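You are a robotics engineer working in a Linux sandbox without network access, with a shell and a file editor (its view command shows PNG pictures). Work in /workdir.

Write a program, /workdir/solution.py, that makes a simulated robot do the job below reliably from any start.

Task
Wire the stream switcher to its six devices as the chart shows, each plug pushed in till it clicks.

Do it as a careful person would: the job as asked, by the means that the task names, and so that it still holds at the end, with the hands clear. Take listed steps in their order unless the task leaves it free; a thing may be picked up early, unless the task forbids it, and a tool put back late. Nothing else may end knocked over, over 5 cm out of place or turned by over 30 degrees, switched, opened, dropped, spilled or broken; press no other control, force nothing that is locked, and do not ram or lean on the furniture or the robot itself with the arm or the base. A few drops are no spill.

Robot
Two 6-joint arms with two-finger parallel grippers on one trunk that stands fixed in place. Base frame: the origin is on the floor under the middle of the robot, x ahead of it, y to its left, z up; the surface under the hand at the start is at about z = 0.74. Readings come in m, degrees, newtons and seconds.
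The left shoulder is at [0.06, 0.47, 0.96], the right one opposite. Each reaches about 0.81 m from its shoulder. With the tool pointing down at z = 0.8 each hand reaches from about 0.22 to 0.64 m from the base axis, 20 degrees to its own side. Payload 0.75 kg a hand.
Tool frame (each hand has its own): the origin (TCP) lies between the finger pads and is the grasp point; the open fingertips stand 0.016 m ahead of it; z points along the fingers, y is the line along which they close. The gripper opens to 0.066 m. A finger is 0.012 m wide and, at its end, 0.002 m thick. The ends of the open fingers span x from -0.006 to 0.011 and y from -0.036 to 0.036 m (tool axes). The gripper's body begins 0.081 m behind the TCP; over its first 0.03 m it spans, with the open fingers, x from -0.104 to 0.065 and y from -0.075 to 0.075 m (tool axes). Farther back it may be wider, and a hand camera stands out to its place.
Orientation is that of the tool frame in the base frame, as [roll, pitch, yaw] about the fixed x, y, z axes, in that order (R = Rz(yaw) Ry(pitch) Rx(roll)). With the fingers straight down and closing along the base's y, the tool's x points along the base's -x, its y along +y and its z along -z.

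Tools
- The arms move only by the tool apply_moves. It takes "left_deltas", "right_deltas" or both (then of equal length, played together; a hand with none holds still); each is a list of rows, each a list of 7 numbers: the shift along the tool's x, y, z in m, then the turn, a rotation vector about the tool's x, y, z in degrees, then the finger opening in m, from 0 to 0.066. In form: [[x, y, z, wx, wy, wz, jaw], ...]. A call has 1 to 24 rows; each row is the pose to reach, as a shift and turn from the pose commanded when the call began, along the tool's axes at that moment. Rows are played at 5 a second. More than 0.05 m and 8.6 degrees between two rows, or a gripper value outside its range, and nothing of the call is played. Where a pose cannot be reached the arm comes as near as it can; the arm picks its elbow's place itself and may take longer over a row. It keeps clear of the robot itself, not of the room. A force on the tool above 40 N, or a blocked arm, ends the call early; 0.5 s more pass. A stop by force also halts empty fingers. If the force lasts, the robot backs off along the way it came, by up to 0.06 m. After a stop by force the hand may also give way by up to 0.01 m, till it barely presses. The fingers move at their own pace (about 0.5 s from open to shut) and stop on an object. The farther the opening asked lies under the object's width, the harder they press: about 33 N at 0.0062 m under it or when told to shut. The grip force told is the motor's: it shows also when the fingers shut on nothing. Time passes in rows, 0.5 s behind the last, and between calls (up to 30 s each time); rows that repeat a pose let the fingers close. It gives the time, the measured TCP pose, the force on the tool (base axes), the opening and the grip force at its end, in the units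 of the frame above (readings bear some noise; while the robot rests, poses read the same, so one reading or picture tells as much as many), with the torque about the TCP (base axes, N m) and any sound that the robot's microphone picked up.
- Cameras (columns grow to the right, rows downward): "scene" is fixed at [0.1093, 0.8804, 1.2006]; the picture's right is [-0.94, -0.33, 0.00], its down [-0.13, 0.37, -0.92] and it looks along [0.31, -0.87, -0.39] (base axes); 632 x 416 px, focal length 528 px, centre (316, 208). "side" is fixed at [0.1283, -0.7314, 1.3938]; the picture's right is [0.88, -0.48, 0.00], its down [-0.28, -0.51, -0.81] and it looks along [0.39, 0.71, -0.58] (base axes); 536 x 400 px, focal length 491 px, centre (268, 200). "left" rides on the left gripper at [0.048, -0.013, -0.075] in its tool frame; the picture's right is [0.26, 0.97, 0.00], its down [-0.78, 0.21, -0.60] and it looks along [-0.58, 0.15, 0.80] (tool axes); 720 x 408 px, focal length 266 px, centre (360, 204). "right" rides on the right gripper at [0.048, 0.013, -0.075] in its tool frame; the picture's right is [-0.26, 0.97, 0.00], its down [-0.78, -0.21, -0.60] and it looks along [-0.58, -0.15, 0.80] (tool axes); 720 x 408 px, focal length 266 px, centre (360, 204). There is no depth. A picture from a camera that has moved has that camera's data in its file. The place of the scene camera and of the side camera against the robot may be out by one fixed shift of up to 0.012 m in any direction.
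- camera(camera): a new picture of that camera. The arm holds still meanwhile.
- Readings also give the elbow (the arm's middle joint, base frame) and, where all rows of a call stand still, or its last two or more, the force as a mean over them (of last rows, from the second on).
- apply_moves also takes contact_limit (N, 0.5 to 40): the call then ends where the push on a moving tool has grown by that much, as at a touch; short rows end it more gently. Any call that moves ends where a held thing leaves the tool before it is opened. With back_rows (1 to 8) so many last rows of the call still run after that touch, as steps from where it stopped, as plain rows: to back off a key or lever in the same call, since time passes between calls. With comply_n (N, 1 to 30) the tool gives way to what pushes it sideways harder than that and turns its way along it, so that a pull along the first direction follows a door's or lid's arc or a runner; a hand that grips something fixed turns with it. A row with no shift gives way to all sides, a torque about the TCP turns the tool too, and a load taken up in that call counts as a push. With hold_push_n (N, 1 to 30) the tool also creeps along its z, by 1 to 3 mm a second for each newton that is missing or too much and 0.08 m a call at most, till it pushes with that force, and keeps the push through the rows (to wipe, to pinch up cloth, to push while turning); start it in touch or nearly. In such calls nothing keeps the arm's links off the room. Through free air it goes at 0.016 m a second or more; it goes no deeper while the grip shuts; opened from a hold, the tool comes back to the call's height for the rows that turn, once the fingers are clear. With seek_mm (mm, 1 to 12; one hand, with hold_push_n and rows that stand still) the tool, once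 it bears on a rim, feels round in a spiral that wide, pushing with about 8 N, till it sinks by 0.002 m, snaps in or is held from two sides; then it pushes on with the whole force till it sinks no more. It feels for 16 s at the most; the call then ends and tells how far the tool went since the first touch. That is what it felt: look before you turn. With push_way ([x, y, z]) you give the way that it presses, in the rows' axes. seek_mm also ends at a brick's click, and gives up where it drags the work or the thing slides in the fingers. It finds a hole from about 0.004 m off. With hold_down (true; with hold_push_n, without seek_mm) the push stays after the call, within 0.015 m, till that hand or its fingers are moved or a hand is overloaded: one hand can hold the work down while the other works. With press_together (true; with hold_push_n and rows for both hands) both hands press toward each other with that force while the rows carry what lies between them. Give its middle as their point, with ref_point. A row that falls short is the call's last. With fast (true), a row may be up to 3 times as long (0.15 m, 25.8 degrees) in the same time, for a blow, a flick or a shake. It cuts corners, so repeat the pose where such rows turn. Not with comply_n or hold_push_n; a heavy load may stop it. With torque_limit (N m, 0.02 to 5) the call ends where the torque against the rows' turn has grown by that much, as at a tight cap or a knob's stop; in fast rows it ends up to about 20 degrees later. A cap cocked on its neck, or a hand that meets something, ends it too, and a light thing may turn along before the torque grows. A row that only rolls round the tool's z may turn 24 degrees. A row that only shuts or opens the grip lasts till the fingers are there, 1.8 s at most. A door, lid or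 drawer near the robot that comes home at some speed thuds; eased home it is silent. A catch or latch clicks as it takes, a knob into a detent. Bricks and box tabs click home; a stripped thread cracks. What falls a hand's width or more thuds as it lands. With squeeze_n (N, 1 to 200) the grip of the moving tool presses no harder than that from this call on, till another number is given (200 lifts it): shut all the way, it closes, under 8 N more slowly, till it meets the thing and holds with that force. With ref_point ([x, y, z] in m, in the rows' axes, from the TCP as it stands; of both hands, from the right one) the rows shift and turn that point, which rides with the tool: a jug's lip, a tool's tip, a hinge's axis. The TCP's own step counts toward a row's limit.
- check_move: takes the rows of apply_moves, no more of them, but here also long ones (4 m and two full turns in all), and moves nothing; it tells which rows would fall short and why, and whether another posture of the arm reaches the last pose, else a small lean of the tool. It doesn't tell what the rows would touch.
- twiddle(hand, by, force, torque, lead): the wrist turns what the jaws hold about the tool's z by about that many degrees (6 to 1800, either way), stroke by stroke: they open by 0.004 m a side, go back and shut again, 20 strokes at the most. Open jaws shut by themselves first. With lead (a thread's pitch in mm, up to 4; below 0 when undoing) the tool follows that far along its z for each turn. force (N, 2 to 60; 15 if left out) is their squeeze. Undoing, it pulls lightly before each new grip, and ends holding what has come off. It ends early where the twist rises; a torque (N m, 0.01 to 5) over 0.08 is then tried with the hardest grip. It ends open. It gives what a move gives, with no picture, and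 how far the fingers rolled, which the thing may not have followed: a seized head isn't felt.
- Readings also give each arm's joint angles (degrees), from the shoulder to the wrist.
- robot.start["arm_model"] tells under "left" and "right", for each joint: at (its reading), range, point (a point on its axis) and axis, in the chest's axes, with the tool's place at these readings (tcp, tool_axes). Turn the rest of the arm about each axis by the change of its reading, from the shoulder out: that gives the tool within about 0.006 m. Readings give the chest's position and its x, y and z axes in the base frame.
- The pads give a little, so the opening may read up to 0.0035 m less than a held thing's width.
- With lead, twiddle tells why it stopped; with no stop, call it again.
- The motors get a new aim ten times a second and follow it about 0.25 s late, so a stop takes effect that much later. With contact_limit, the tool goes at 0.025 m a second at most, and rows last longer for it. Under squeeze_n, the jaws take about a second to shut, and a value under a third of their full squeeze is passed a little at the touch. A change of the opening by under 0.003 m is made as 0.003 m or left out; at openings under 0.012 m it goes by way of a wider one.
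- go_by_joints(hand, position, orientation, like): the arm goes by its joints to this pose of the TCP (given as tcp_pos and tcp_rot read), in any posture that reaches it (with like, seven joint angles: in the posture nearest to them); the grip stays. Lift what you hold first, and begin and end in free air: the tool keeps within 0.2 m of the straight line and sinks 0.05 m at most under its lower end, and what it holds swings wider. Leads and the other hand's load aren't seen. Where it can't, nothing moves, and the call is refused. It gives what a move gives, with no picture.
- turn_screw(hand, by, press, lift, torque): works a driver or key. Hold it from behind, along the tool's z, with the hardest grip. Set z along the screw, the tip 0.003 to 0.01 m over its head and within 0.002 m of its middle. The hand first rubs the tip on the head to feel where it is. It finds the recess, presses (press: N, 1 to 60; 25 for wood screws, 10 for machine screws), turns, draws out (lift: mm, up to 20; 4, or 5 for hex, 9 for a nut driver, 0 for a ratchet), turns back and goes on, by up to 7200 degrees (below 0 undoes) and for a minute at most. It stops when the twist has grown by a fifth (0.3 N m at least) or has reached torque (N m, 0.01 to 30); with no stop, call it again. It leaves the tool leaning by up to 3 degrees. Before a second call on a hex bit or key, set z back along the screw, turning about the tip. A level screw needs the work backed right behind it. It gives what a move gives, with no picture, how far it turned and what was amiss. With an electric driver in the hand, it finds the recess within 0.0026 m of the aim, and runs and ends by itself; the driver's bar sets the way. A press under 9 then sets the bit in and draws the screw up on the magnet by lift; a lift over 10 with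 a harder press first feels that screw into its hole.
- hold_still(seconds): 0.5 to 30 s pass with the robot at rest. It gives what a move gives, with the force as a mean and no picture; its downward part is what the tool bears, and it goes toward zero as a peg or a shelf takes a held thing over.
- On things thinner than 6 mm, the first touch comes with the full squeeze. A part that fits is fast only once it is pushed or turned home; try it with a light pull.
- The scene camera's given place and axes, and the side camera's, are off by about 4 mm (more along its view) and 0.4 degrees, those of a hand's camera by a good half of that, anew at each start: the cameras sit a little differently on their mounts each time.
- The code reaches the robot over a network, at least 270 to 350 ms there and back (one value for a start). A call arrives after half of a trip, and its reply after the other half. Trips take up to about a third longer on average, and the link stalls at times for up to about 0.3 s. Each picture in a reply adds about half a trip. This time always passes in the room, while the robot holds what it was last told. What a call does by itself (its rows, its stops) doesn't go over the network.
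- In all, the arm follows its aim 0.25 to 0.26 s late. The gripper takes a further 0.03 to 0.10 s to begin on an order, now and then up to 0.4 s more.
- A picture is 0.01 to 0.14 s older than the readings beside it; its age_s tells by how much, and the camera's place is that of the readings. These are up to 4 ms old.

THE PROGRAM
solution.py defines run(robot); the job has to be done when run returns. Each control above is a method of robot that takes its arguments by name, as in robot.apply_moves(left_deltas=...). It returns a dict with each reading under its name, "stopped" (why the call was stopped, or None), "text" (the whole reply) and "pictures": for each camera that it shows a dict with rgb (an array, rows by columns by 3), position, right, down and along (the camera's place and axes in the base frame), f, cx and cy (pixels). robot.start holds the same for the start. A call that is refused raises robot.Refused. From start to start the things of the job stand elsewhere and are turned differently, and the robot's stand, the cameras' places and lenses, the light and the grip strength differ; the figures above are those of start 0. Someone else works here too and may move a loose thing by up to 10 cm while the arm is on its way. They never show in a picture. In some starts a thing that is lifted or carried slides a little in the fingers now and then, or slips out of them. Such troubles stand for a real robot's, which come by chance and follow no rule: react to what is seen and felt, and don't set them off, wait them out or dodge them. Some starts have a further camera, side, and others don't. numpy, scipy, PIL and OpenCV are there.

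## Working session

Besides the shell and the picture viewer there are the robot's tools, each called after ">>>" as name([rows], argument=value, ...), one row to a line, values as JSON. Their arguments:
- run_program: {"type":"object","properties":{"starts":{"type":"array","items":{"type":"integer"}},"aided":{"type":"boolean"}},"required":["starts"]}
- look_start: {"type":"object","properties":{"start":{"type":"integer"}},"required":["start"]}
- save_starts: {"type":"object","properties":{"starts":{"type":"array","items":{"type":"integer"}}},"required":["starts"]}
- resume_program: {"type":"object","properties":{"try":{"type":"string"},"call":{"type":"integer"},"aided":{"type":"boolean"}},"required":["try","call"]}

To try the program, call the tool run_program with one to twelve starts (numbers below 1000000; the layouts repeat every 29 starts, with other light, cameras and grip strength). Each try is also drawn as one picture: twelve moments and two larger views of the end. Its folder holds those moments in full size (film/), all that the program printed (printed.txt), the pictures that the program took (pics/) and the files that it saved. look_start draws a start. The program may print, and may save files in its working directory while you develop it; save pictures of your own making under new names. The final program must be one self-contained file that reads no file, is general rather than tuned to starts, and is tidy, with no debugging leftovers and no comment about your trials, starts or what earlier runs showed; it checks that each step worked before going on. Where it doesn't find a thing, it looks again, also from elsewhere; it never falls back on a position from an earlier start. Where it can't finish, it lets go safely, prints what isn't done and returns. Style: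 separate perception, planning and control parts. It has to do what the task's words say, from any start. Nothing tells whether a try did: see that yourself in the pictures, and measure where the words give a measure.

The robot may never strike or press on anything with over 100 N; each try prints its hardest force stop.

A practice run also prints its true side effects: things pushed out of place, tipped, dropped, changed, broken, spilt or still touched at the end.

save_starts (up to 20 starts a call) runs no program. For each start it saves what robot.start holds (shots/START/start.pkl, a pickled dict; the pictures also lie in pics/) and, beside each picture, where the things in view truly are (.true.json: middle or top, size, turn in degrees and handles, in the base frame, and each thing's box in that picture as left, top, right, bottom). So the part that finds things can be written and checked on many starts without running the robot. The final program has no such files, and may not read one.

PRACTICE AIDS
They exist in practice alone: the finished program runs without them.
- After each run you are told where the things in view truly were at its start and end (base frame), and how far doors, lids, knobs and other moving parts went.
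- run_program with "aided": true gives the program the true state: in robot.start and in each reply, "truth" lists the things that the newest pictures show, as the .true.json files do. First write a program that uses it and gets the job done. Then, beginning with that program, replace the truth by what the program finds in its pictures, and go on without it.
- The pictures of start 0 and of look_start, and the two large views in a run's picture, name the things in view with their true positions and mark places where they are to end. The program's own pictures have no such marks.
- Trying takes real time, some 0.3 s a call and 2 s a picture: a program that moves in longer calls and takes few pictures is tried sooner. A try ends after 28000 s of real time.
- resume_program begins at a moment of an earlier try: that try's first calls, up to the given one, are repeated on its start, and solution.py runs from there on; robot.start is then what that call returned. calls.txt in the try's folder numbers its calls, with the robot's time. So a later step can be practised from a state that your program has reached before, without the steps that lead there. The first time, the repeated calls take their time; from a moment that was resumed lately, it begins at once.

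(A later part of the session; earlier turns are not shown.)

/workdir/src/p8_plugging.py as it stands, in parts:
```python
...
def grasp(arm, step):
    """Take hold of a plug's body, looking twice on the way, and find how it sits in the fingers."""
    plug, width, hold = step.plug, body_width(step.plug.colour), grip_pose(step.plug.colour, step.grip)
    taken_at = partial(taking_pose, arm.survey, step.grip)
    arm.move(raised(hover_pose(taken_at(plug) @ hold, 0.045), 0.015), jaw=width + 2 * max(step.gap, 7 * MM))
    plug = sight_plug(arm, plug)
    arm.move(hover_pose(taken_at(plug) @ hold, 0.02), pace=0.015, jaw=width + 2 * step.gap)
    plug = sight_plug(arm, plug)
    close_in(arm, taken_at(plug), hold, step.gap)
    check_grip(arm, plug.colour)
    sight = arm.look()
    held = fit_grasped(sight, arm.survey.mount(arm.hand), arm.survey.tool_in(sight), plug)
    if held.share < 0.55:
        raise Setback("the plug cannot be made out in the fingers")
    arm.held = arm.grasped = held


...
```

View /workdir/view/a.png

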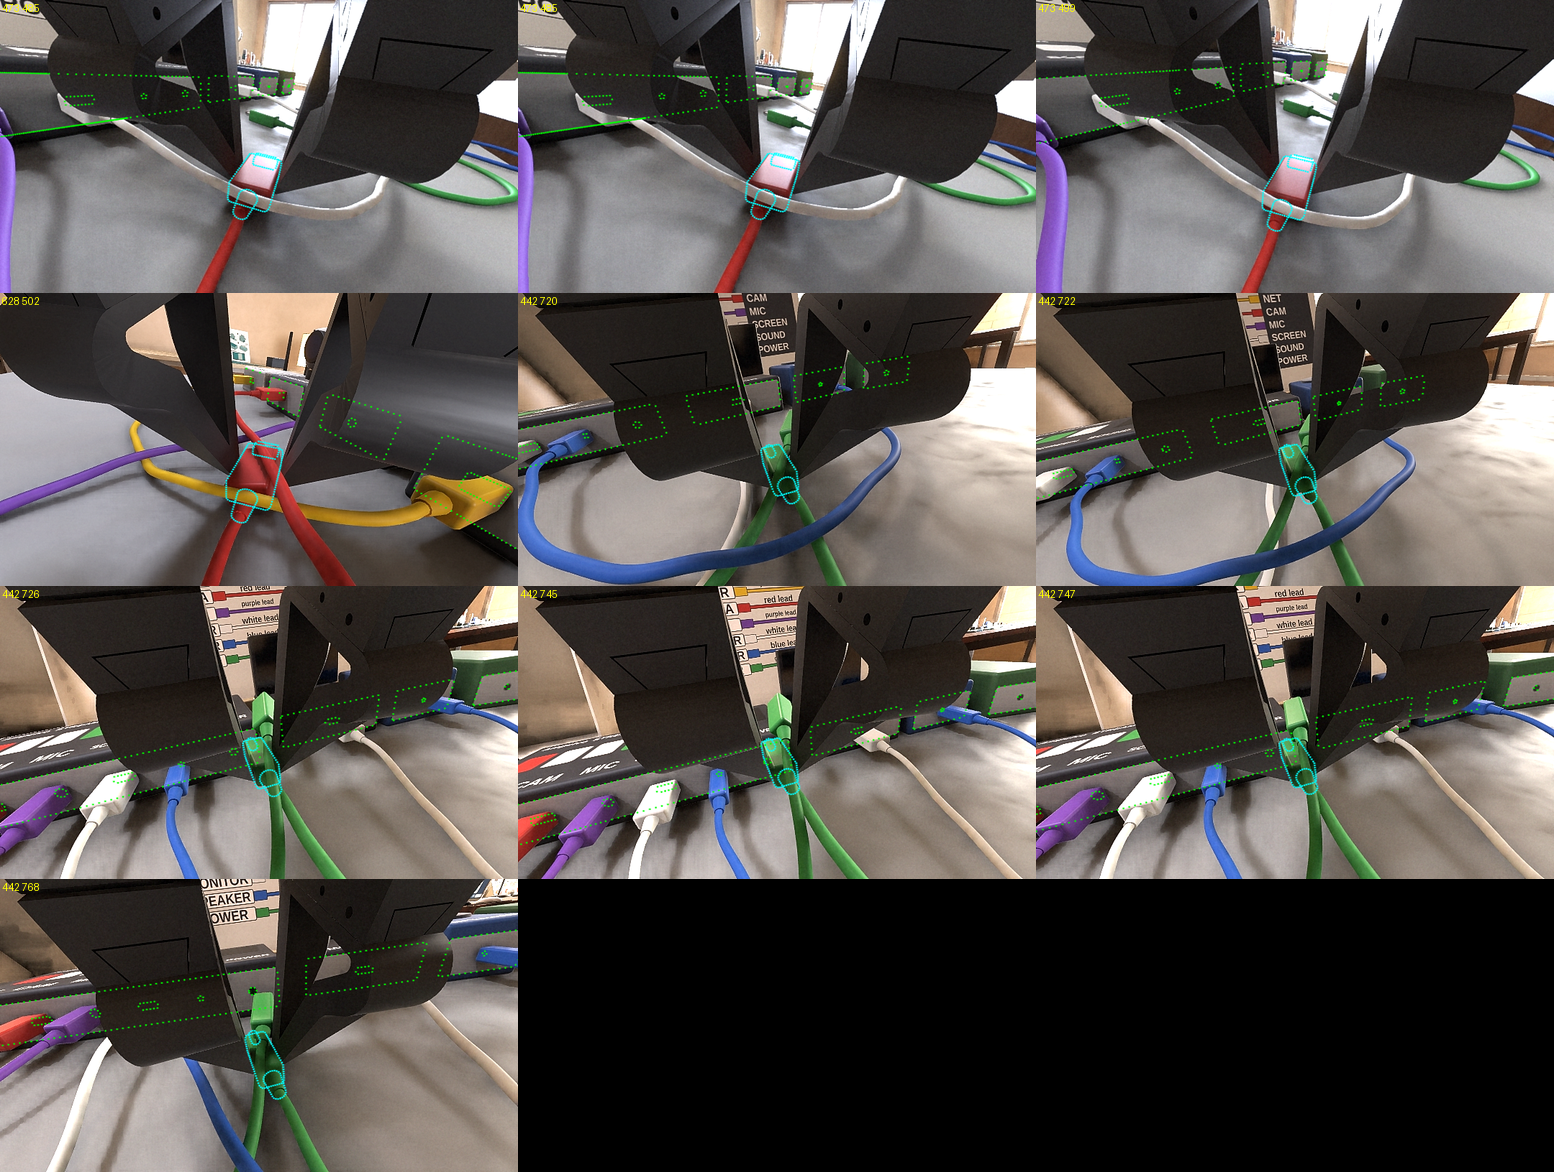

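```bash
cd /workdir && sed -i 's/if held.share < 0.55:/if held.share < 0.5:/' src/p8_plugging.py && sed -n 1,80p src/p1_geometry.py && cat src/p3_edges.py && sed -n 128,291p src/p4_survey.py
```

```text
"""Wire the stream switcher to its six devices.

Parts: geometry, what the things look like, perception, planning, control, the job.
Poses are 4 x 4 frames in the base frame; lengths are in metres, angles in radians.
"""
from collections import Counter, namedtuple
from contextlib import suppress
from copy import deepcopy
from functools import partial
from itertools import combinations, permutations, product

import cv2
import numpy as np
from scipy.spatial.transform import Rotation

HANDS = ("left", "right")
SIDE = {"left": 1, "right": -1}
MM = 0.001
DEG = np.pi / 180


# ---------------------------------------------------------------- geometry

def frame(position=(0, 0, 0), turn=(0, 0, 0)):
    """Frame at a position, turned by a rotation vector."""
    pose = np.eye(4)
    pose[:3, :3] = cv2.Rodrigues(np.array(turn, float))[0]
    pose[:3, 3] = position
    return pose


def twist(step):
    return frame(step[:3], step[3:6])


def untwist(pose):
    return np.r_[pose[:3, 3], Rotation.from_matrix(pose[:3, :3]).as_rotvec()]


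def inverse(pose):
    back = np.eye(4)
    back[:3, :3] = pose[:3, :3].T
    back[:3, 3] = -pose[:3, 3] @ pose[:3, :3]
    return back


def place(pose, points):
    return np.asarray(points) @ pose[:3, :3].T + pose[:3, 3]


def level(position, heading):
    """Upright frame whose x points along a heading."""
    return frame(position, (0, 0, heading))


def heading_of(pose):
    return np.arctan2(pose[1, 0], pose[0, 0])


def leaning(lean):
    """Tool turned so that its fingers point down and lean toward +x, with its camera behind."""
    return frame(turn=(0, np.pi - lean, 0))


def length(vectors):
    return np.linalg.norm(vectors, axis=-1)


def between(start, end, pace):
    """Poses on the straight way from one pose to another, a pace or 7 degrees apart at most."""
    step = untwist(inverse(start) @ end)
    count = int(max(length(step[:3]) / pace, length(step[3:]) / (7 * DEG))) + 1
    return [start @ twist(step * (k + 1) / count) for k in range(count)]


def toward(start, end, distance):
    """The pose that lies a distance along the way from one pose to another."""
    step = untwist(inverse(start) @ end)
    return start @ twist(step * min(1, distance / (length(step[:3]) + 0.1 * length(step[3:]) + 1e-9)))



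# ---------------------------------------------------------------- perception: pictures and edges

Edges = namedtuple("Edges", "points pixels normals expected")


def sample(image, pixels):
    maps = np.asarray(pixels, np.float32) - 0.5
    return cv2.remap(image, maps[..., 0], maps[..., 1], cv2.INTER_LINEAR, borderMode=cv2.BORDER_REPLICATE)


def disc(size):
    return cv2.getStructuringElement(cv2.MORPH_ELLIPSE, (size, size))


class Sight:
    """One picture of a hand's camera, with the readings that go with it."""

    def __init__(self, hand, picture, joints, jaw):
        self.hand, self.joints, self.jaw = hand, joints, jaw
        self.rgb = picture["rgb"].astype(np.float32)
        self.grey = self.rgb.mean(2)
        self.focal, self.centre = picture["f"], np.array([picture["cx"], picture["cy"]])
        axes = np.c_[picture["right"], picture["down"], picture["along"]]
        self.read_pose = frame(picture["position"], Rotation.from_matrix(axes).as_rotvec())
        self.hidden = np.zeros(self.grey.shape, np.uint8)
        brightest = self.rgb.max(2)
        neutral = self.rgb[(brightest > 45) & (self.rgb.min(2) > 0.72 * brightest)]
        balance = np.median(neutral / neutral.mean(1, keepdims=True), 0) if len(neutral) > 500 else 1
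        smooth = cv2.GaussianBlur(self.rgb / balance, (0, 0), 0.6)
        self.hue, saturation, self.value = cv2.split(cv2.cvtColor(smooth, cv2.COLOR_RGB2HSV))
        self.chroma = saturation * self.value
        self.tints = {}

    def strength(self, colour, brightness):
        if colour not in self.tints:
            hue, saturation = HUES[colour]
            apart = abs((self.hue - hue + 180) % 360 - 180)
            self.tints[colour] = np.clip((24 - apart) / 10, 0, 1) * self.chroma / saturation
        return self.tints[colour] / (brightness + 10)

    def likeness(self, colour):
        """How much each pixel has a lead's colour, from 0 to 1; for white, how much it lacks colour."""
        if colour not in HUES:
            return np.clip(2.5 - 10 * self.chroma / (self.value + 10), 0, 1)
        return np.clip(1.6 * self.strength(colour, self.value) - 0.4, 0, 1)

    def other_leads(self, colour):
        """Mask of what has the colour of another lead."""
        coloured = np.max([self.likeness(other) for other in HUES if other != colour], 0) > 0.6
        return cv2.dilate(cv2.erode(np.uint8(coloured), disc(2)), disc(5))

    def tone(self, colour):
        """A picture in which a lead of that colour is brighter than what is round it."""
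        if colour not in HUES:
            return self.grey
        return 40 + 100 * self.strength(colour, cv2.GaussianBlur(self.value, (0, 0), 4))

    def project(self, points):
        """Pixels of points given in the camera's frame."""
        return points[..., :2] / np.maximum(points[..., 2:], 1e-3) * self.focal + self.centre

    def rays(self, pixels):
        return np.c_[(pixels - self.centre) / self.focal, np.ones(len(pixels))]

    def cover(self, pieces, pose, margin):
        """Mask of the convex pieces of a thing at a pose in the camera's frame."""
        mask = np.zeros_like(self.hidden)
        for piece in pieces:
            points = place(pose, piece)
            points = points[points[:, 2] > 0.005]
            if len(points) > 2:
                corners = np.round(self.project(points) - 0.5).astype(np.int32)
                cv2.fillConvexPoly(mask, cv2.convexHull(corners), 1)
        return cv2.dilate(mask, disc(2 * margin + 1))

    def shows(self, pixels, hidden):
        height, width = self.grey.shape
        inside = ((pixels > 3) & (pixels < [width - 3, height - 3])).all(-1)
        columns, rows = np.moveaxis(np.clip(pixels, 0, [width - 1, height - 1]).astype(int), -1, 0)
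        return inside & (hidden[rows, columns] == 0)

    def outline(self, piece, pose, spacing=3.0):
        """Points along the silhouette of a convex piece, with their pixels and outward normals."""
        points = place(pose, piece)
        ahead = points[:, 2] > 0.02
        if ahead.sum() < 3:
            return np.zeros((0, 3)), np.zeros((0, 2)), np.zeros((0, 2))
        pixels = self.project(points[ahead])
        ring = cv2.convexHull(pixels.astype(np.float32), returnPoints=False).ravel()
        ring = np.r_[ring, ring[0]]
        sides = np.diff(pixels[ring], axis=0)
        ends = np.r_[0, np.cumsum(length(sides) + 1e-9)]
        count = max(10, int(ends[-1] / spacing))
        along = (np.arange(count) + 0.5) * ends[-1] / count
        outward = np.c_[sides[:, 1], -sides[:, 0]] / np.diff(ends)[:, None]
        near = min(1.5, ends[-1] / 16)
        before, here, after = (outward[np.searchsorted(ends[1:-1], (along + d) % ends[-1])]
                               for d in (-near, 0, near))
        smooth = (before * after).sum(1) > 0.3
        points = np.stack([np.interp(along, ends, axis) for axis in piece[ahead][ring].T], 1)[smooth]
        return points, self.project(place(pose, points)), here[smooth]

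    def edges(self, image, outline, hidden, reach, sign=1):
        """Steps from bright to dark (sign -1: dark to bright, 0: either) across an outline, within reach of it."""
        seen = self.shows(outline[1], hidden)
        points, pixels, normals = (part[seen] for part in outline)
        if not len(points):
            return Edges(points, pixels, normals, 0)
        offsets = np.arange(-reach - 1, reach + 1.01, 0.25)
        lines = pixels[:, None] + offsets[:, None] * normals[:, None]
        sideways = normals[:, None, ::-1] * [-1, 1]
        profile = sum(sample(image, lines + k * sideways) for k in (-1, 0, 1)) / 3
        drop, offsets = profile[:, :-8] - profile[:, 8:], offsets[4:-4]
        drop = sign * drop if sign else abs(drop)
        best = np.arange(len(drop)), np.argmax(drop * np.exp(-0.5 * (offsets / reach) ** 2), 1)
        weight = np.maximum(drop - 0.6 * drop[best][:, None], 0) * (abs(offsets - offsets[best[1], None]) < 1.6)
        offset = (weight * offsets).sum(1) / (weight.sum(1) + 1e-9)
        contrast = drop[best] / (2 * profile[:, 4:-4][best] + 10)
        good = (contrast > 0.035) & (abs(offset) < reach - 0.3)
        return Edges(points[good], (pixels + offset[:, None] * normals)[good], normals[good], len(points))

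    def misses(self, edges, pose):
        return ((self.project(place(pose, edges.points)) - edges.pixels) * edges.normals).sum(1)

    def agreement(self, edges, pose):
        """Number of edge points that a pose explains."""
        return int((abs(self.misses(edges, pose)) < 0.9).sum())

    def dark_spots(self):
        """Middles and areas (pixels) of small dark patches on an even ground: possible sockets."""
        grey = cv2.GaussianBlur(self.grey, (0, 0), 0.6)
        ground = cv2.morphologyEx(grey, cv2.MORPH_CLOSE, disc(25))
        spots = []
        for share in (0.8, 0.68, 0.55):
            count, labels, stats, middles = cv2.connectedComponentsWithStats(np.uint8(grey < share * ground))
            for label in np.flatnonzero(self.shows(middles, self.hidden) & (stats[:, 4] >= 3) & (stats[:, 4] < 900)):
                x, y, width, height, _ = stats[label]
                middle = middles[label] + 0.5
                if min(x, y) < 3 or any(length(middle - spot[:2]) < 3 for spot in spots):
                    continue
                window = np.s_[y - 3:y + height + 3, x - 3:x + width + 3]
                patch, spot = grey[window], np.uint8(labels[window] == label)
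                inner, outer = (cv2.dilate(spot, np.ones((size, size), np.uint8)) > 0 for size in (3, 7))
                low, usual, high = np.percentile(patch[outer & ~inner], [10, 50, 90])
                if low > 0.8 * usual and high < 1.25 * usual and usual > 20 and patch[spot > 0].min() < 0.7 * usual:
                    spots.append(np.r_[middle, np.clip((usual - patch[inner]) / (0.7 * usual), 0, 1).sum()])
        return np.reshape(spots, (-1, 3))


def join(parts):
    return Edges(*(np.vstack(column) for column in list(zip(*parts))[:3]), sum(part.expected for part in parts))


Estimate = namedtuple("Estimate", "value spread")


def fit_edges(sight, prior, poses_of, edges_of, reaches, start=None, free=None):
    """Robust fit of a state to a picture.

    poses_of(state) gives the poses of some things in the camera's frame, edges_of(poses, reach)
    the edges found for each. Returns the new estimate and, for each thing, the number of edge
    points that it explains and the number that should be in view.
    """
    state = np.array(prior.value if start is None else start, float)
    stiffness = np.linalg.inv(prior.spread)
    for reach in reaches:
        found = edges_of(poses_of(state), reach)

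        def misses(trial):
            return np.concatenate([sight.misses(*pair) for pair in zip(found, poses_of(trial))])

        miss = misses(state)
        slope = np.zeros((len(miss), len(state)))
        for index in range(len(state)) if free is None else free:
            nudged = state.copy()
            nudged[index] += 1e-6
            slope[:, index] = (misses(nudged) - miss) / 1e-6
        for _ in range(3):
            weight = 1 / (1 + (4 * miss / reach) ** 2) / 0.6 ** 2
            information = slope.T @ (slope * weight[:, None]) + stiffness
            step = -np.linalg.solve(information, slope.T @ (weight * miss) + stiffness @ (state - prior.value))
            state, miss = state + step, miss + slope @ step
    tally = [(sight.agreement(edges, pose), edges.expected) for edges, pose in zip(found, poses_of(state))]
    return Estimate(state, np.linalg.inv(information)), tally

    def fit_boxes(self, sight, boxes, prior, reaches, edges_of=None, start=None):
        def poses_of(state):
            world = inverse(self.camera(sight, state))
            return [world @ self.box(box, state) for box in boxes]

        def plate_edges(poses, reach):
            return [box_edges(sight, box, pose, reach) for box, pose in zip(boxes, poses)]

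        free = np.r_[np.concatenate([self.index[name] for name in [sight.hand, *boxes]]), -1]
        return fit_edges(sight, prior, poses_of, edges_of or plate_edges, reaches, start, free)

    def lock(self, sight):
        """First fix of an arm, on the switcher's row of sockets."""
        spots = self.spots(sight)
        for pose, pairs in switcher_guesses(spots)[:4]:
            prior = self.estimate if self.known else self.loosened("switcher", np.zeros(3), pose)
            points = np.repeat([(0, socket_offsets("switcher")[colour] * MM, 0) for colour in pairs], 2, 0)
            pixels = np.repeat(spots[list(pairs.values()), 3:], 2, 0)
            marks = Edges(points, pixels, np.tile(np.eye(2), (len(pairs), 1)), len(points))
            rough, _ = self.fit_boxes(sight, ["switcher"], prior, (200, 30, 8), lambda poses, reach: [marks])
            fine, [(good, expected)] = self.fit_boxes(sight, ["switcher"], prior, (6, 4, 2.5, 2), start=rough.value)
            if good > 70 and good > 0.75 * expected:
                self.estimate, self.known = fine, self.known or ["switcher"]
                self.locked.add(sight.hand)
                return True
        return False

    def tally(self, sight, box, state=None):
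        """Edge points found and expected on a box's sockets, on its plate's long edges and on its two ends."""
        pose = inverse(self.camera(sight, state)) @ self.box(box, state)
        (plate, sign), *sockets = box_outlines(sight, box, pose)
        ends = np.trunc(1.001 * plate[0][:, 1] / (PLATE_WIDTH[box] * MM / 2))
        found = [join([sight.edges(sight.grey, outline, sight.hidden, 2, -1) for outline, _ in sockets])]
        found += [sight.edges(sight.grey, [part[ends == end] for part in plate], sight.hidden, 2, sign)
                  for end in (0, 1, -1)]
        return np.array([(sight.agreement(edges, pose), edges.expected) for edges in found]).T

    def share(self, sight, box, state=None):
        """How well a box fits a picture, from 0 to 1; its many long edges do not outweigh the rest."""
        good, expected = self.tally(sight, box, state)
        weights = np.minimum(expected, (20, 25, 7, 7))
        return weights @ (good / np.maximum(expected, 1)) / max(weights.sum(), 7)

    def update(self, sight):
        """Refine everything from the known boxes in a picture; returns how well each one fits."""
        counts = {box: self.tally(sight, box)[1].sum() for box in self.known}
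        boxes = [box for box in self.known if counts[box] >= 8]
        shares = {}
        while boxes:
            estimate, _ = self.fit_boxes(sight, boxes, self.estimate, (6, 3, 2))
            shares.update({box: self.share(sight, box, estimate.value) for box in boxes})
            worst = min(boxes, key=shares.get)
            if shares[worst] > 0.8:
                self.estimate = estimate
                break
            boxes.remove(worst)
        for box in shares:
            if shares[box] < 0.88 and counts[box] >= 20:
                shares[box] = self.refind(sight, box, max(0.9, shares[box] + 0.1)) or shares[box]
        return shares

    def follow(self, sight, box, moves, spread, least=0.55):
        """Find a box that may have made one of some moves (x, y, heading); returns how well it fits, or 0."""
        best = least, None
        for move in moves:
            prior = self.loosened(box, spread, self.part(box) + move)
            estimate, [(good, _)] = self.fit_boxes(sight, [box], prior, (7, 4, 2.5, 2))
            share = self.share(sight, box, estimate.value) * (good >= 7)
            if share > best[0] + 0.05 * (best[1] is not None):
                best = share, estimate
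            if share > 0.95:
                break
        if best[1] is None:
            return 0
        self.estimate = best[1]
        return best[0]

    def refind(self, sight, box, least):
        """Look for a box round its last place, and wherever a dark spot could be one of its sockets."""
        moves = [(x * MM, y * MM, 0) for x, y in product((0, 9, -9, 18), (0, 5, -5, 11, -11))]
        others = [self.socket(other, colour)[:2, 3] for other, colour in SOCKETS if other in set(self.known) - {box}]
        for colour, (x, y, area, *_) in product(socket_offsets(box), self.spots(sight)):
            if is_socket_sized(area, colour) and all(length(other - (x, y)) > 0.012 for other in others):
                moves += self.moves_to(box, colour, x, y, (self.part(box)[2], *np.radians([0, 10, -10, 20, -20])))
        return self.follow(sight, box, moves, (3 * MM, 3 * MM, 4 * DEG), least)

    def moves_to(self, box, colour, x, y, headings):
        """The moves by which a box could have brought one of its sockets to a place."""
        middle = (0, -socket_offsets(box)[colour] * MM, 0)
        moves = [np.r_[place(level((x, y, 0), heading), middle)[:2], heading] - self.part(box) for heading in headings]
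        return [move for move in moves if length(move[:2]) < 0.115 and (box != "switcher" or abs(move[1]) < 0.035)]

    def discover(self, sight, boxes):
        """Look for devices by their socket, plate and casing, anywhere along the switcher's row."""
        spots = self.spots(sight)
        for box in boxes:
            colour, = socket_offsets(box)
            row = self.part("switcher")
            taken = [(self.box(other)[1, 3], PLATE_WIDTH[other] * MM / 2) for other in self.known]
            best = 0.8, None
            for x, y, area, *_ in spots:
                if abs(x - row[0]) > 0.13 or not is_socket_sized(area, colour):
                    continue
                if any(abs(y - middle) < half for middle, half in taken):
                    continue
                estimate, _ = self.fit_boxes(sight, [box], self.loosened(box, self.UNKNOWN, (x, y, 0)), (5, 3, 2))
                good, expected = self.tally(sight, box, estimate.value)[:, :2 if box == "router" else 4]
                if has_casing(sight, box, inverse(self.camera(sight, estimate.value)) @ self.box(box, estimate.value)):
                    best = max(best, ((good / np.maximum(expected, 3)).min(), estimate), key=lambda entry: entry[0])
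            if best[1] is not None:
                self.estimate = best[1]
                self.known.append(box)


def is_socket_sized(area, colour):
    return abs(np.log(area / socket_area(colour))) < 0.6


def box_outlines(sight, box, pose):
    """Outlines of a box's plate and sockets, each with the sign of its edge."""
    if box == "router":
        rim = sight.outline(section((PLATE_WIDTH[box], ROUTER_FRONT)), pose, 5)
        top = (rim[0][:, 2] > 0) & (abs(rim[0][:, 1]) < 0.45 * PLATE_WIDTH[box] * MM)
        outlines = [([part[top] for part in rim], -1)]
    else:
        outlines = [(sight.outline(section((PLATE_WIDTH[box], PLATE_HEIGHT)), pose, 4), 1)]
    for colour, offset in socket_offsets(box).items():
        outlines.append((sight.outline(section(CHART[colour].socket, -0.3, offset), pose, 2.5), -1))
    return outlines


def has_casing(sight, box, pose):
    """Whether the casing over a plate is seen to have a device's colour."""
    top = MM * np.array(list(product((3, 6, 9), range(-25, 26, 2), [PLATE_HEIGHT / 2 + 3])))
    pixels = sight.project(place(pose, top))
    pixels = pixels[sight.shows(pixels, sight.hidden)]
    return len(pixels) > 25 and all((sample(sight.likeness(colour), pixels[None]).mean() > 0.03) == (owner == box)
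                                    for owner, colour in CASINGS.items())


def box_edges(sight, box, pose, reach):
    return join([sight.edges(sight.grey, outline, sight.hidden, reach, sign)
                 for outline, sign in box_outlines(sight, box, pose)])


def switcher_guesses(spots):
    """Ways in which dark spots could be the switcher's sockets, best first: (pose, spot of each lead)."""
    colours = sorted(CHART, key=lambda colour: CHART[colour].port)
    areas = np.array([socket_area(colour) for colour in colours])
    pitch, guesses = PORT_PITCH * MM, {}
    for first, second, gap in product(spots, spots, range(2, 6)):
        step = (second[:2] - first[:2]) / gap
        if not (0.7 * pitch < -step[1] < 1.5 * pitch and abs(step[0]) < 0.3 * abs(step[1])):
            continue
        for port in range(6 - gap):
            places = first[:2] + np.outer(np.arange(6) - port, step)
            sizes = np.log(spots[:, 2] / (areas[:, None] * (step @ step) / pitch ** 2))
            match = np.exp(-0.5 * ((length(places[:, None] - spots[:, :2]) / 0.005) ** 2 + (sizes / 0.6) ** 2))
            pairs = {colour: row.argmax() for colour, row in zip(colours, match) if row.max() > 0.2}
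            if len(pairs) >= 4:
                pose = np.r_[places.mean(0), np.arctan2(step[0], -step[1])]
                guesses[tuple(pairs.items())] = match.max(1).sum(), pose, pairs
    return [guess[1:] for guess in sorted(guesses.values(), key=lambda guess: -guess[0])]
```

```bash
cd /workdir && cat src/p5_plugs.py
```

```text
# ---------------------------------------------------------------- perception: plugs
# A plug's state is its shift and turn about the middle of its body, and the blur (pixels) by
# which it looks thicker than it is. Its pose is in the base frame or, while held, in the tool's.

MIDDLE = frame((-17 * MM, 0, 0))
UNITS = np.array([MM, MM, MM, DEG, DEG, DEG, 1])
GUESSED = UNITS * [8, 8, 2.5, 4, 5, 15, 0.3]
LYING_FLAT = UNITS * [5, 5, 0.6, 1, 1.2, 8, 0.3]
ROLLED = UNITS * [5, 5, 1.5, 10, 5, 8, 0.3]
NEW_VIEW = UNITS * [2, 2, 0.8, 1, 1, 3, 0.3]
GRASPED_FLAT = UNITS * [3, 0.6, 0.4, 1.2, 0.8, 1.5, 0.3]
GRASPED = UNITS * [3, 0.6, 1.5, 1.2, 4, 1.5, 0.3]
IN_SOCKET = UNITS * [4, 1, 0.5, 1, 1, 2, 0.3]
ASKEW_IN_SOCKET = UNITS * [4, 4, 0.5, 8, 3, 6, 0.3]
STEADY = UNITS * [0.12, 0.15, 0.12, 0.4, 0.4, 0.4, 0.3]
PUSHED_BACK = UNITS * [3, 0.1, 0.05, 0.1, 0.1, 0.1, 0.3]
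TIPPED = UNITS * [0.4, 0.15, 0.4, 0.4, 8, 0.4, 0.3]
SLID = UNITS * [4, 0.3, 3, 1, 5, 1, 0.2]

# share: how much of its outline a picture bears out; seen: how much is in view; engaged: its tip is in a socket.
Plug = namedtuple("Plug", "colour pose doubt blur share seen engaged", defaults=(np.zeros((7, 7)), 0, 0, 0, False))


def middle_of(plug):
    return (plug.pose @ MIDDLE)[:3, 3]


def tip_of(plug):
    return plug.pose @ frame((tip_length(plug.colour), 0, 0))


def shifted(plug, pose):
    """A plug carried over into another frame."""
    return plug._replace(pose=pose @ plug.pose)


def lying(colour, x, y, heading):
    return Plug(colour, level((x, y, TABLE + CHART[colour].body[2] * MM / 2), heading))


def flattened(plug):
    return lying(plug.colour, *plug.pose[:2, 3], heading_of(plug.pose))


def seated(plug):
    """A plug set level at the height of the sockets."""
    return Plug(plug.colour, level((*plug.pose[:2, 3], SOCKET_HEIGHT), heading_of(plug.pose)), engaged=True)


def rolled(plug, roll):
    """A plug that rests on one of its long edges."""
    pose = flattened(plug).pose @ frame(turn=(roll, 0, 0))
    return Plug(plug.colour, raised(pose, TABLE - place(pose, plug_pieces(plug.colour)[0])[:, 2].min()))


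def reversed_plug(plug):
    return Plug(plug.colour, flattened(plug).pose @ MIDDLE @ level((0, 0, 0), np.pi) @ inverse(MIDDLE))


def is_sunk(plug):
    """Whether a pose would put a plug into the table."""
    return place(plug.pose, plug_pieces(plug.colour)[0])[:, 2].min() < TABLE - 2.5 * MM


def squared(plug):
    """A plug in the tool's frame, set square between the pads."""
    (x, _, z), axis = middle_of(plug), plug.pose[:3, 0]
    pose = frame((x, 0, z)) @ inverse(leaning(np.arctan2(axis[2], -axis[0]))) @ inverse(MIDDLE)
    return Plug(plug.colour, pose, engaged=plug.engaged)


def plug_edges(sight, tone, hidden, plug, pose, reach):
    body, boot, tip = plug_pieces(plug.colour)
    neck, beyond = sight.outline(boot, pose, 2.5), hidden | sight.cover([body], pose, 2)
    sides = neck[0][:, 0] > boot[:, 0].min() + MM
    edges = [sight.edges(tone, sight.outline(body, pose, 2.5), hidden | sight.cover([boot], pose, 2), reach),
             sight.edges(tone, [part[sides] for part in neck], beyond, reach)]
    if tip_length(plug.colour) > 0.02 and not plug.engaged:
        point = sight.outline(tip, pose, 1)
        end = point[0][:, 0] > tip_length(plug.colour) - 2 * MM
        edges.append(sight.edges(sight.grey, [part[end] for part in point], beyond, min(reach, 5), 0))
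    return join(edges)


def fit_plug(sight, camera, plug, drift, reaches=(8, 5, 3, 2), pitch=0.0):
    """Refine a plug that may have drifted by so much; it is given in the same frame as the camera."""
    tone, hidden = sight.tone(plug.colour), sight.hidden | sight.other_leads(plug.colour)
    seen_from = inverse(camera) @ plug.pose @ MIDDLE
    per_pixel = length(seen_from[:3, 3]) / sight.focal / (np.array(CHART[plug.colour].body) * MM / 2)

    def poses_of(state):
        return [seen_from @ twist(state) @ np.diag([*(1 + state[6] * per_pixel), 1]) @ inverse(MIDDLE)]

    prior = Estimate(np.r_[np.zeros(6), plug.blur], plug.doubt + np.diag(drift ** 2))
    (state, doubt), [(good, expected)] = fit_edges(
        sight, prior, poses_of, lambda poses, reach: [plug_edges(sight, tone, hidden, plug, poses[0], reach)],
        reaches, prior.value + [0, 0, 0, 0, pitch, 0, 0])
    pose = seen_from @ twist(state) @ inverse(MIDDLE)
    pixels = sight.outline(plug_pieces(plug.colour)[0], pose)[1]
    seen = sight.shows(pixels, hidden).sum() / max(len(pixels), 1)
    return Plug(plug.colour, camera @ pose, doubt, state[6], good / max(expected, 1), seen, plug.engaged)


def preferred(likely, others, margin):
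    """The best of the likely fits, unless another one is better by a margin."""
    best = max(likely, key=merit)
    return max([best] + [other for other in others if merit(other) > merit(best) + margin], key=merit)


def fit_resting(sight, camera, plug):
    """A plug seen again from nearer; on the table it most likely lies flat."""
    plug = plug._replace(blur=0)
    fits = [fit_plug(sight, camera, plug, NEW_VIEW), fit_plug(sight, camera, plug, GUESSED, (16, 10, 6, 3, 2))]
    if plug.engaged:
        return preferred(fits[:1], fits[1:], 0.1)
    flat = [fit_plug(sight, camera, flattened(plug), LYING_FLAT, reaches)
            for reaches in ((7, 4, 3, 2), (14, 9, 5, 3, 2))]
    best = preferred(flat, [fit for fit in fits if not is_sunk(fit)], 0.08)
    _, width, height = CHART[plug.colour].body
    rolls = () if best.share > 0.88 else (0, 30, -30) if width == height else (0, 30, -30, 60, -60, 90)
    fits = [fit_plug(sight, camera, rolled(plug, roll * DEG), ROLLED, (10, 6, 4, 3, 2)) for roll in rolls]
    return preferred([best], [fit for fit in fits if not is_sunk(fit)], 0.12)


def fit_grasped(sight, mount, tool, plug):
    """A plug just taken, in the tool's frame; it may have lain flat or with one end up."""
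    reaches, seen = (10, 6, 4, 3, 2), squared(shifted(plug, inverse(tool)))
    fits = [fit_plug(sight, mount, seen, GRASPED, reaches, pitch * DEG) for pitch in (0, 6, -6)]
    if middle_of(plug)[2] - middle_of(flattened(plug))[2] > 2 * MM or abs(plug.pose[2, 0]) > 4 * DEG:
        return preferred(fits[:1], fits[1:], 0.05)
    seen = squared(shifted(flattened(plug), inverse(tool)))
    flat = [fit_plug(sight, mount, seen, GRASPED_FLAT, reaches[first:]) for first in (0, 2)]
    return preferred(flat, [fit for fit in fits if not is_sunk(shifted(fit, tool))], 0.12)


def is_slip(mount, first, second):
    """Whether a held plug can have moved so, and visibly; along the camera's view, little can be seen."""
    ends = [(0, 0, 0), (-BODY * MM, 0, 0)]
    before, after = (place(plug.pose, ends) - mount[:3, 3] for plug in (first, second))
    across = (length(np.cross(after, before)) / length(before)).max()
    return 0.6 * MM < across < 5.5 * MM and length(untwist(inverse(first.pose) @ second.pose)[3:]) < 10 * DEG


def fit_held(sight, mount, grasped):
    """The held plug as it was grasped, unless the picture shows that it has slid; also tells whether it has."""
    grasped = grasped._replace(doubt=np.zeros((7, 7)))
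    steady = fit_plug(sight, mount, grasped, STEADY * (0.1 if grasped.engaged else 1) ** (UNITS < 1), (4, 3, 2))
    if steady.share > 0.85:
        return steady, False
    tipped = [(TIPPED, (7, 4, 3, 2), pitch) for pitch in (0, 6, -6)]
    if grasped.engaged:
        trials = [([(PUSHED_BACK, (7, 4, 3, 2), 0)], 0.17), (tipped, 0.35)]
    else:
        trials = [(tipped, 0.17), ([(SLID, (7, 4, 3, 2), 0), (SLID, (20, 13, 8, 4, 3, 2), 0)], 0.17)]
    best = steady
    for trial, margin in trials:
        fits = [fit_plug(sight, mount, grasped, drift, reaches, pitch * DEG) for drift, reaches, pitch in trial]
        best = preferred([best], [fit for fit in fits if fit.share > 0.75 and is_slip(mount, grasped, fit)], margin)
    return best, best is not steady


def is_reversed(survey, sight, plug):
    """Whether a plug fits better the other way round, with its cord where its tip was thought to be."""
    if merit(fit_plug(sight, survey.camera(sight), reversed_plug(plug), LYING_FLAT)) < merit(plug) + 0.04:
        return False
    cords = Plan(survey, sight, Plan.FLAT).likeness(plug.colour)
    return taken(cords, plug, np.arange(12, 24) * MM, np.arange(-5, 6) * MM).max(0).mean() > 0.5


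def lies_over(sight, mount, plug):
    """Whether another lead lies on a held plug between the fingers or before them; glare looks like a white one."""
    _, width, height = CHART[plug.colour].body
    top = np.vstack([section((width - 2, 0), x) for x in (-1, -18)]) + [0, 0, height * MM / 2]
    top, rear = (sight.cover([face], inverse(mount) @ plug.pose, 0) > sight.hidden
                 for face in (top, section((width - 4, height - 4), -BODY)))
    coloured = cv2.erode(sight.other_leads(plug.colour), disc(7))
    pale = (sight.likeness("white") > 0.5) & (plug.colour != "white")
    return coloured[top].sum() > 20 or min(pale[top].sum(), pale[rear].sum()) > 40


def seat_of(survey, sight, box, colour):
    """The plug in a socket as a picture shows it, or None; and whether the socket is seen to be open."""
    camera, socket = survey.camera(sight), survey.socket(box, colour)
    guesses = [Plug(colour, socket @ frame((-gap, 0, 0)), engaged=True)
               for gap in np.arange(0, tip_length(colour), 4 * MM)]
    plug = preferred([fit_plug(sight, camera, guess, IN_SOCKET, (5, 3, 2)) for guess in guesses],
                     [fit_plug(sight, camera, guess, ASKEW_IN_SOCKET, (14, 8, 5, 3, 2)) for guess in guesses], 0.12)
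    pose = inverse(camera) @ socket
    hole = sight.edges(sight.grey, sight.outline(section(CHART[colour].socket, -0.3), pose, 1.5), sight.hidden, 2, -1)
    found = plug.share > 0.7 and plug.seen > 0.5
    return plug if found else None, not found and sight.agreement(hole, pose) > max(0.75 * hole.expected, 5)


def refind_by_plug(survey, sight, box, colour):
    """Look for a box that has been pulled away by the plug that sticks in it; tells whether it was found."""
    camera, fingers = survey.camera(sight), sight.hidden
    plan = Plan(survey, sight, (SOCKET_HEIGHT, SOCKET_HEIGHT), beyond=0.03)
    for _, guess in plan.plug_guesses(colour, plan.likeness(colour)):
        plug = fit_plug(sight, camera, seated(guess), LYING_FLAT)
        moves = survey.moves_to(box, colour, *plug.pose[:2, 3], (heading_of(plug.pose), survey.part(box)[2]))
        covered = sight.cover(plug_pieces(colour), inverse(camera) @ plug.pose, 4)
        sight.hidden = fingers | sight.other_leads(None) | covered
        found = plug.share > 0.75 and survey.follow(sight, box, moves, (3 * MM, 3 * MM, 6 * DEG), 0.85)
        sight.hidden = fingers
        if found:
            return True
    return False


class Plan:
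    """The table in one picture, as seen from straight above; rows run along x, columns along y."""

    CELL = 1.5 * MM
    CORNER = np.array([0.14, -0.72])
    SHAPE = (320, 960)
    # The plan's height at the boxes and away from them: for leads that lie loose, and for plugged-in ones.
    FLAT, HANGING = (TABLE + 8 * MM, TABLE + 8 * MM), (SOCKET_HEIGHT, TABLE + 8 * MM)

    def __init__(self, survey, sight, heights, beyond=0.0):
        """The plan ends at the fronts of the boxes, or so far beyond them."""
        cells = self.CORNER + np.moveaxis(np.indices(self.SHAPE), 0, -1) * self.CELL
        before = survey.fronts(cells[0, :, 1]) + beyond - cells[..., 0]
        points = place(inverse(survey.camera(sight)), np.dstack([cells, np.interp(before, (0.05, 0.13), heights)]))
        self.sight, self.pixels = sight, sight.project(points)
        self.shown = sight.shows(self.pixels, sight.hidden) & (points[..., 2] > 0.03)
        self.seen = self.shown & (length(points) < 0.42) & (before > 0)

    @classmethod
    def cells(cls, points):
        """Columns and rows of points on the table."""
        return ((points[..., :2] - cls.CORNER) / cls.CELL)[..., ::-1] + 0.5

    def likeness(self, colour):
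        likeness = sample(self.sight.likeness(colour), self.pixels) * self.seen
        if colour not in HUES:
            grey = sample(self.sight.grey, self.pixels)
            bare = np.float32(likeness > 0.7)
            filled = np.where(bare, grey, cv2.blur(grey * bare, (31, 31)) / (cv2.blur(bare, (31, 31)) + 1e-6))
            ground = cv2.medianBlur(np.uint8(np.clip(filled, 0, 255)), 41)
            likeness *= np.clip((grey / (ground + 5.0) - 1.08) / 0.17, 0, 1)
        return likeness

    def plug_guesses(self, colour, likeness):
        """Scores and plugs for the thick patches of a colour that have a cord at one end only."""
        size = CHART[colour].body
        thick = cv2.morphologyEx(likeness, cv2.MORPH_OPEN, disc(5))
        along, across = np.meshgrid(np.arange(-size[0] - 24, 14, 1.5), np.arange(-19.5, 20, 1.5))
        body = (along > -size[0]) & (along < 0) & (abs(across) < size[1] / 2)
        cord = (along < -size[0] - 3) & (abs(across) < 3)
        clear = ((abs(across) > size[1] / 2 + 4) & (abs(across) < size[1] / 2 + 9) & (along < 0)
                 | (along > 5) & (abs(across) < size[1] / 2))
        headings = np.arange(-18, 18) * 10 * DEG
        ways = np.c_[np.cos(headings), np.sin(headings)][:, None]
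        sides = ways[..., ::-1] * [-1, 1]
        parts = [(image, MM * (ways * along[part, None] + sides * across[part, None]), weight)
                 for image, part, weight in ((thick, body, 1), (likeness, cord, 0.5), (likeness, clear, -1))]
        patches, guesses = cv2.blur(thick, (7, 7)), []
        while patches.max() > 0.35 and len(guesses) < 6:
            row, column = np.unravel_index(patches.argmax(), self.SHAPE)
            cv2.circle(patches, (int(column), int(row)), 9, 0, -1)
            trials = []
            for ahead, aside in product(range(3, size[0], 3), (-3, 0, 3)):
                fronts = self.CORNER + self.CELL * np.array([row, column]) + MM * (ahead * ways + aside * sides)
                score = sum(weight * sample(image, self.cells(fronts + offsets)).mean(1)
                            for image, offsets, weight in parts)
                trials.append((score.max(), *fronts[score.argmax(), 0], headings[score.argmax()]))
            guesses.append(max(trials))
        return [(score, lying(colour, *spot)) for score, *spot in guesses if score > 0.4]

    def shows_way(self, plug, likeness):
        """Whether a plug's cord is seen, or else that none leaves its front: a metal tip looks like a cord's start."""
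        cord = taken(likeness, plug, np.arange(-BODY - 30, -BODY - 12) * MM, np.arange(-12, 13) * MM)
        return cord.sum() > 25 or taken(np.float32(self.shown), plug, np.arange(12, 25) * MM, [0]).mean() > 0.5


def taken(plan, plug, along, across):
    """What a plan holds on a grid in a plug's frame."""
    grid = np.dstack([*np.meshgrid(along, across), np.zeros((len(across), len(along)))])
    return sample(plan, Plan.cells(place(flattened(plug).pose, grid)))


class Table:
    """What lies on the table: the loose plugs of each lead and the cords."""

    def __init__(self, survey):
        self.survey = survey
        self.loose = {colour: [] for colour in CHART}
        self.cords = {colour: np.zeros(Plan.SHAPE, np.float32) for colour in CHART}
        self.last_seen = {colour: np.array([0.42, 0.0]) for colour in CHART}
        self.fresh, self.seen = [], np.zeros(Plan.SHAPE, bool)

    def doubt_all(self):
        """Note that anything may have moved since it was seen."""
        self.fresh, self.seen = [], np.zeros(Plan.SHAPE, bool)

    def plugs(self):
        return sum(self.loose.values(), [])

    def open_sockets(self, colour):
        """The boxes that still want a plug of this lead, from left to right."""
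        boxes = [box for box in ("switcher", CHART[colour].device)
                 if box in self.survey.known and (box, colour) not in self.survey.filled]
        return sorted(boxes, key=lambda box: -self.survey.socket(box, colour)[1, 3])

    def wanted(self, colour):
        """How many plugs of a lead are in no socket."""
        return 2 - sum(lead == colour for _, lead in self.survey.filled)

    def misses(self, colour):
        return len(self.loose[colour]) < self.wanted(colour)

    def is_fresh(self, plug):
        return any(plug is other for other in self.fresh)

    def forget(self, plug):
        self.last_seen[plug.colour] = middle_of(plug)[:2]
        self.loose[plug.colour] = [other for other in self.loose[plug.colour] if other is not plug]

    def turn_round(self, plug):
        """Note that a close look has shown a plug to lie the other way round."""
        self.forget(plug)
        self.fresh.append(reversed_plug(plug)._replace(share=1, seen=1))
        self.loose[plug.colour].append(self.fresh[-1])

    def middle(self, colour):
        """Where (y) a lead's loose plugs lie."""
        return np.mean([middle_of(plug)[1] for plug in self.loose[colour]])

    def update(self, sight):
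        """Take in a picture from above."""
        camera, fingers = self.survey.camera(sight), sight.hidden

        def cover(plugs, parts=slice(None)):
            pieces = [place(plug.pose, piece) for plug in plugs for piece in plug_pieces(plug.colour)[parts]]
            return sight.cover(pieces, inverse(camera), 3)

        sight.hidden = fingers | self.survey.filled_mask(sight)
        flat, hanging = (Plan(self.survey, sight, heights) for heights in (Plan.FLAT, Plan.HANGING))
        sight.hidden, tips, self.seen = fingers, np.zeros_like(fingers), self.seen | flat.seen
        for colour in (*HUES, "white"):
            wanted = self.wanted(colour)
            plan = flat if wanted else hanging
            likeness = plan.likeness(colour)
            found = find_plugs(sight, camera, plan, colour, likeness)[:wanted] if wanted else []
            self.merge(colour, found, plan, wanted)
            tips |= cover(found, slice(2, 3))
            explained = cover(found) | tips * (colour == "white")
            self.cords[colour][plan.seen] = (likeness * (1 - sample(explained, plan.pixels)))[plan.seen]

    def merge(self, colour, found, plan, wanted):
        """Put newly found plugs in the place of those that the picture should have shown."""
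        kept = []
        for old in self.loose[colour]:
            twin = next((new for new in found if length(middle_of(new) - middle_of(old)) < 0.015), None)
            outline = plan.cells(place(old.pose, plug_pieces(colour)[0]))[None]
            if twin is None and (self.is_fresh(old) or sample(np.float32(plan.seen), outline).mean() < 0.9):
                kept.append(old)
            elif twin is None:
                self.last_seen[colour] = middle_of(old)[:2]
            elif self.is_fresh(old) and merit(old) > merit(twin):
                found = [old if new is twin else new for new in found]
        self.fresh += found
        self.loose[colour] = sorted(found + kept, key=lambda plug: -merit(plug) - 0.2 * self.is_fresh(plug))[:wanted]

    def obstacles(self, plug, own_cord=True):
        """Plan of the cords and of all plugs but one; those in sockets stand high and count as wider."""
        obstacles = np.max([cords for colour, cords in self.cords.items() if own_cord or colour != plug.colour], 0)
        pieces = [place(other.pose, piece) for other in self.plugs() if other is not plug
                  for piece in plug_pieces(other.colour)]
        for box, colour in self.survey.filled:
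            body = [section((CHART[colour].body[1] + 12, 0), x) for x in (0, -BODY - 4)]
            outline = np.vstack([*body, section((12, 0), -BODY - 3 * BOOT)])
            pieces.append(place(self.survey.socket(box, colour), outline))
        for piece in pieces:
            cv2.fillConvexPoly(obstacles, cv2.convexHull(np.int32(Plan.cells(piece))), 1.5)
        return obstacles


def merit(plug):
    return plug.share * (0.5 + 0.5 * plug.seen)


def find_plugs(sight, camera, plan, colour, likeness):
    """The plugs of one colour that lie on the table in a picture, the surest first."""
    fits = [(score, fit_plug(sight, camera, guess, GUESSED)) for score, guess in plan.plug_guesses(colour, likeness)]
    plugs = []
    for score, plug in sorted(fits, key=lambda fit: -fit[0] - merit(fit[1])):
        if (plug.share > 0.6 and plug.seen > 0.55 and score + merit(plug) > 1.35 and plan.shows_way(plug, likeness)
                and all(length(middle_of(plug) - middle_of(other)) > 0.012 for other in plugs)):
            plugs.append(plug)
    return plugs


# ---------------------------------------------------------------- perception: cords
# A cord is a list of knots. A knot's place is a plug-like frame on the cord that heads for the plug
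# from whose front its distance is counted.

Knot = namedtuple("Knot", "distance place")
KNOT_PITCH = 10 * MM


def trace_cord(table, plug):
    """Follow a plug's cord over its whole length, on the best guess where it is hidden."""
    own = table.cords[plug.colour] * table.seen
    others = np.max([cords for colour, cords in table.cords.items() if colour != plug.colour], 0)
    hidden = np.maximum(cv2.dilate(others, disc(3)), ~table.seen)
    worth = np.maximum(2 * cv2.GaussianBlur(own, (0, 0), 1) - 0.8, 0.9 * hidden - 0.8)
    turns, asides = np.arange(-32, 33, 8) * DEG, np.arange(-12, 13, 2) * MM
    starts = place(flattened(plug).pose, [(-(BODY + BOOT - 1) * MM, aside, 0) for aside in asides])
    paths = np.c_[starts[:, :2], np.full(len(starts), heading_of(plug.pose))][:, None]
    scores = -(asides / (12 * MM if plug.engaged else 3 * MM)) ** 2
    for _ in range(round(CORD * MM / KNOT_PITCH)):
        ends, bends = np.repeat(paths[:, -1], len(turns), 0), np.tile(turns, len(paths))
        ends[:, 2] += bends
        steps = -KNOT_PITCH * np.c_[np.cos(ends[:, 2]), np.sin(ends[:, 2])]
        along = ends[:, None, :2] + steps[:, None] * [[1 / 3], [2 / 3], [1]]
        ends[:, :2] += steps
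        scores = np.repeat(scores, len(turns)) + sample(worth, Plan.cells(along)).mean(1) - 1.5 * bends ** 2
        best = np.argsort(-scores)
        _, distinct = np.unique(np.round(ends[best] / (2.5 * MM, 2.5 * MM, 16 * DEG)), axis=0, return_index=True)
        best = best[np.sort(distinct)[:400]]
        paths, scores = np.hstack([paths[best // len(turns)], ends[best, None]]), scores[best]
    return [Knot((BODY + BOOT - 1) * MM + k * KNOT_PITCH, lying(plug.colour, *end)) for k, end in enumerate(paths[0])]


def far_end(cord):
    """The plug at the other end of a cord, and the cord as it runs from there."""
    whole, about = (2 * (BODY + BOOT) + CORD) * MM, level((0, 0, 0), np.pi)
    cord = [Knot(whole - distance, Plug(here.colour, here.pose @ about)) for distance, here in reversed(cord)]
    return Plug(cord[0].place.colour, cord[0].place.pose @ frame((cord[0].distance, 0, 0))), cord


def cord_likeness(cords, here):
    """How clearly a plan shows a cord at a place, with nothing of its colour beside it."""
    profile = taken(cords, here, np.arange(-8, 9, 2) * MM, np.array([-1.5, 0, 1.5, -7, 7]) * MM).mean(1)
    return profile[:3].mean() - profile[3:].mean()


def cords_near(plan, here):
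    """Places on a lead's cord round a place where it was seen before, the likeliest first."""
    cords, found = plan.likeness(here.colour), []
    for along in np.arange(-12, 13, 6) * MM:
        options = [(Plug(here.colour, here.pose @ level((along, aside, 0), turn)), 12 * abs(aside) + 0.15 * abs(turn))
                   for aside, turn in product(np.arange(-20, 21) * MM, np.arange(-40, 41, 10) * DEG)]
        found.append(max(((cord_likeness(cords, option) - cost - 10 * abs(along), option) for option, cost in options),
                         key=lambda entry: entry[0]))
    return [option for score, option in sorted(found, key=lambda entry: -entry[0]) if score > 0.25]


def underpasses(cords, others):
    """The places (x) at which plans show one lead to end on both sides of another."""
    count, labels, sizes, _ = cv2.connectedComponentsWithStats(np.uint8(cords > 0.5))
    distances = [Plan.CELL * cv2.distanceTransform(np.uint8(labels != label), cv2.DIST_L2, 3)
                 for label in range(1, count) if sizes[label, cv2.CC_STAT_AREA] > 30]
    places = []
    for first, second in combinations(distances, 2):
        gap = (first + second).min()
        bridge = (first + second < gap + MM) & (np.minimum(first, second) > gap / 4)
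        if gap < 0.018 and bridge.any() and others[bridge].mean() > 0.4:
            places.append(Plan.CORNER[0] + Plan.CELL * np.nonzero(bridge)[0].mean())
    return places


def hook_in(plan, colours):
    """Two leads if each is seen to pass once under the other, first the one that is on top nearer the plugs."""
    first, second = (plan.likeness(colour) for colour in colours)
    places = underpasses(first, second), underpasses(second, first)
    if len(places[0]) == len(places[1]) == 1 and abs(places[0][0] - places[1][0]) > 0.02:
        return colours if places[0] < places[1] else colours[::-1]
    return None
```

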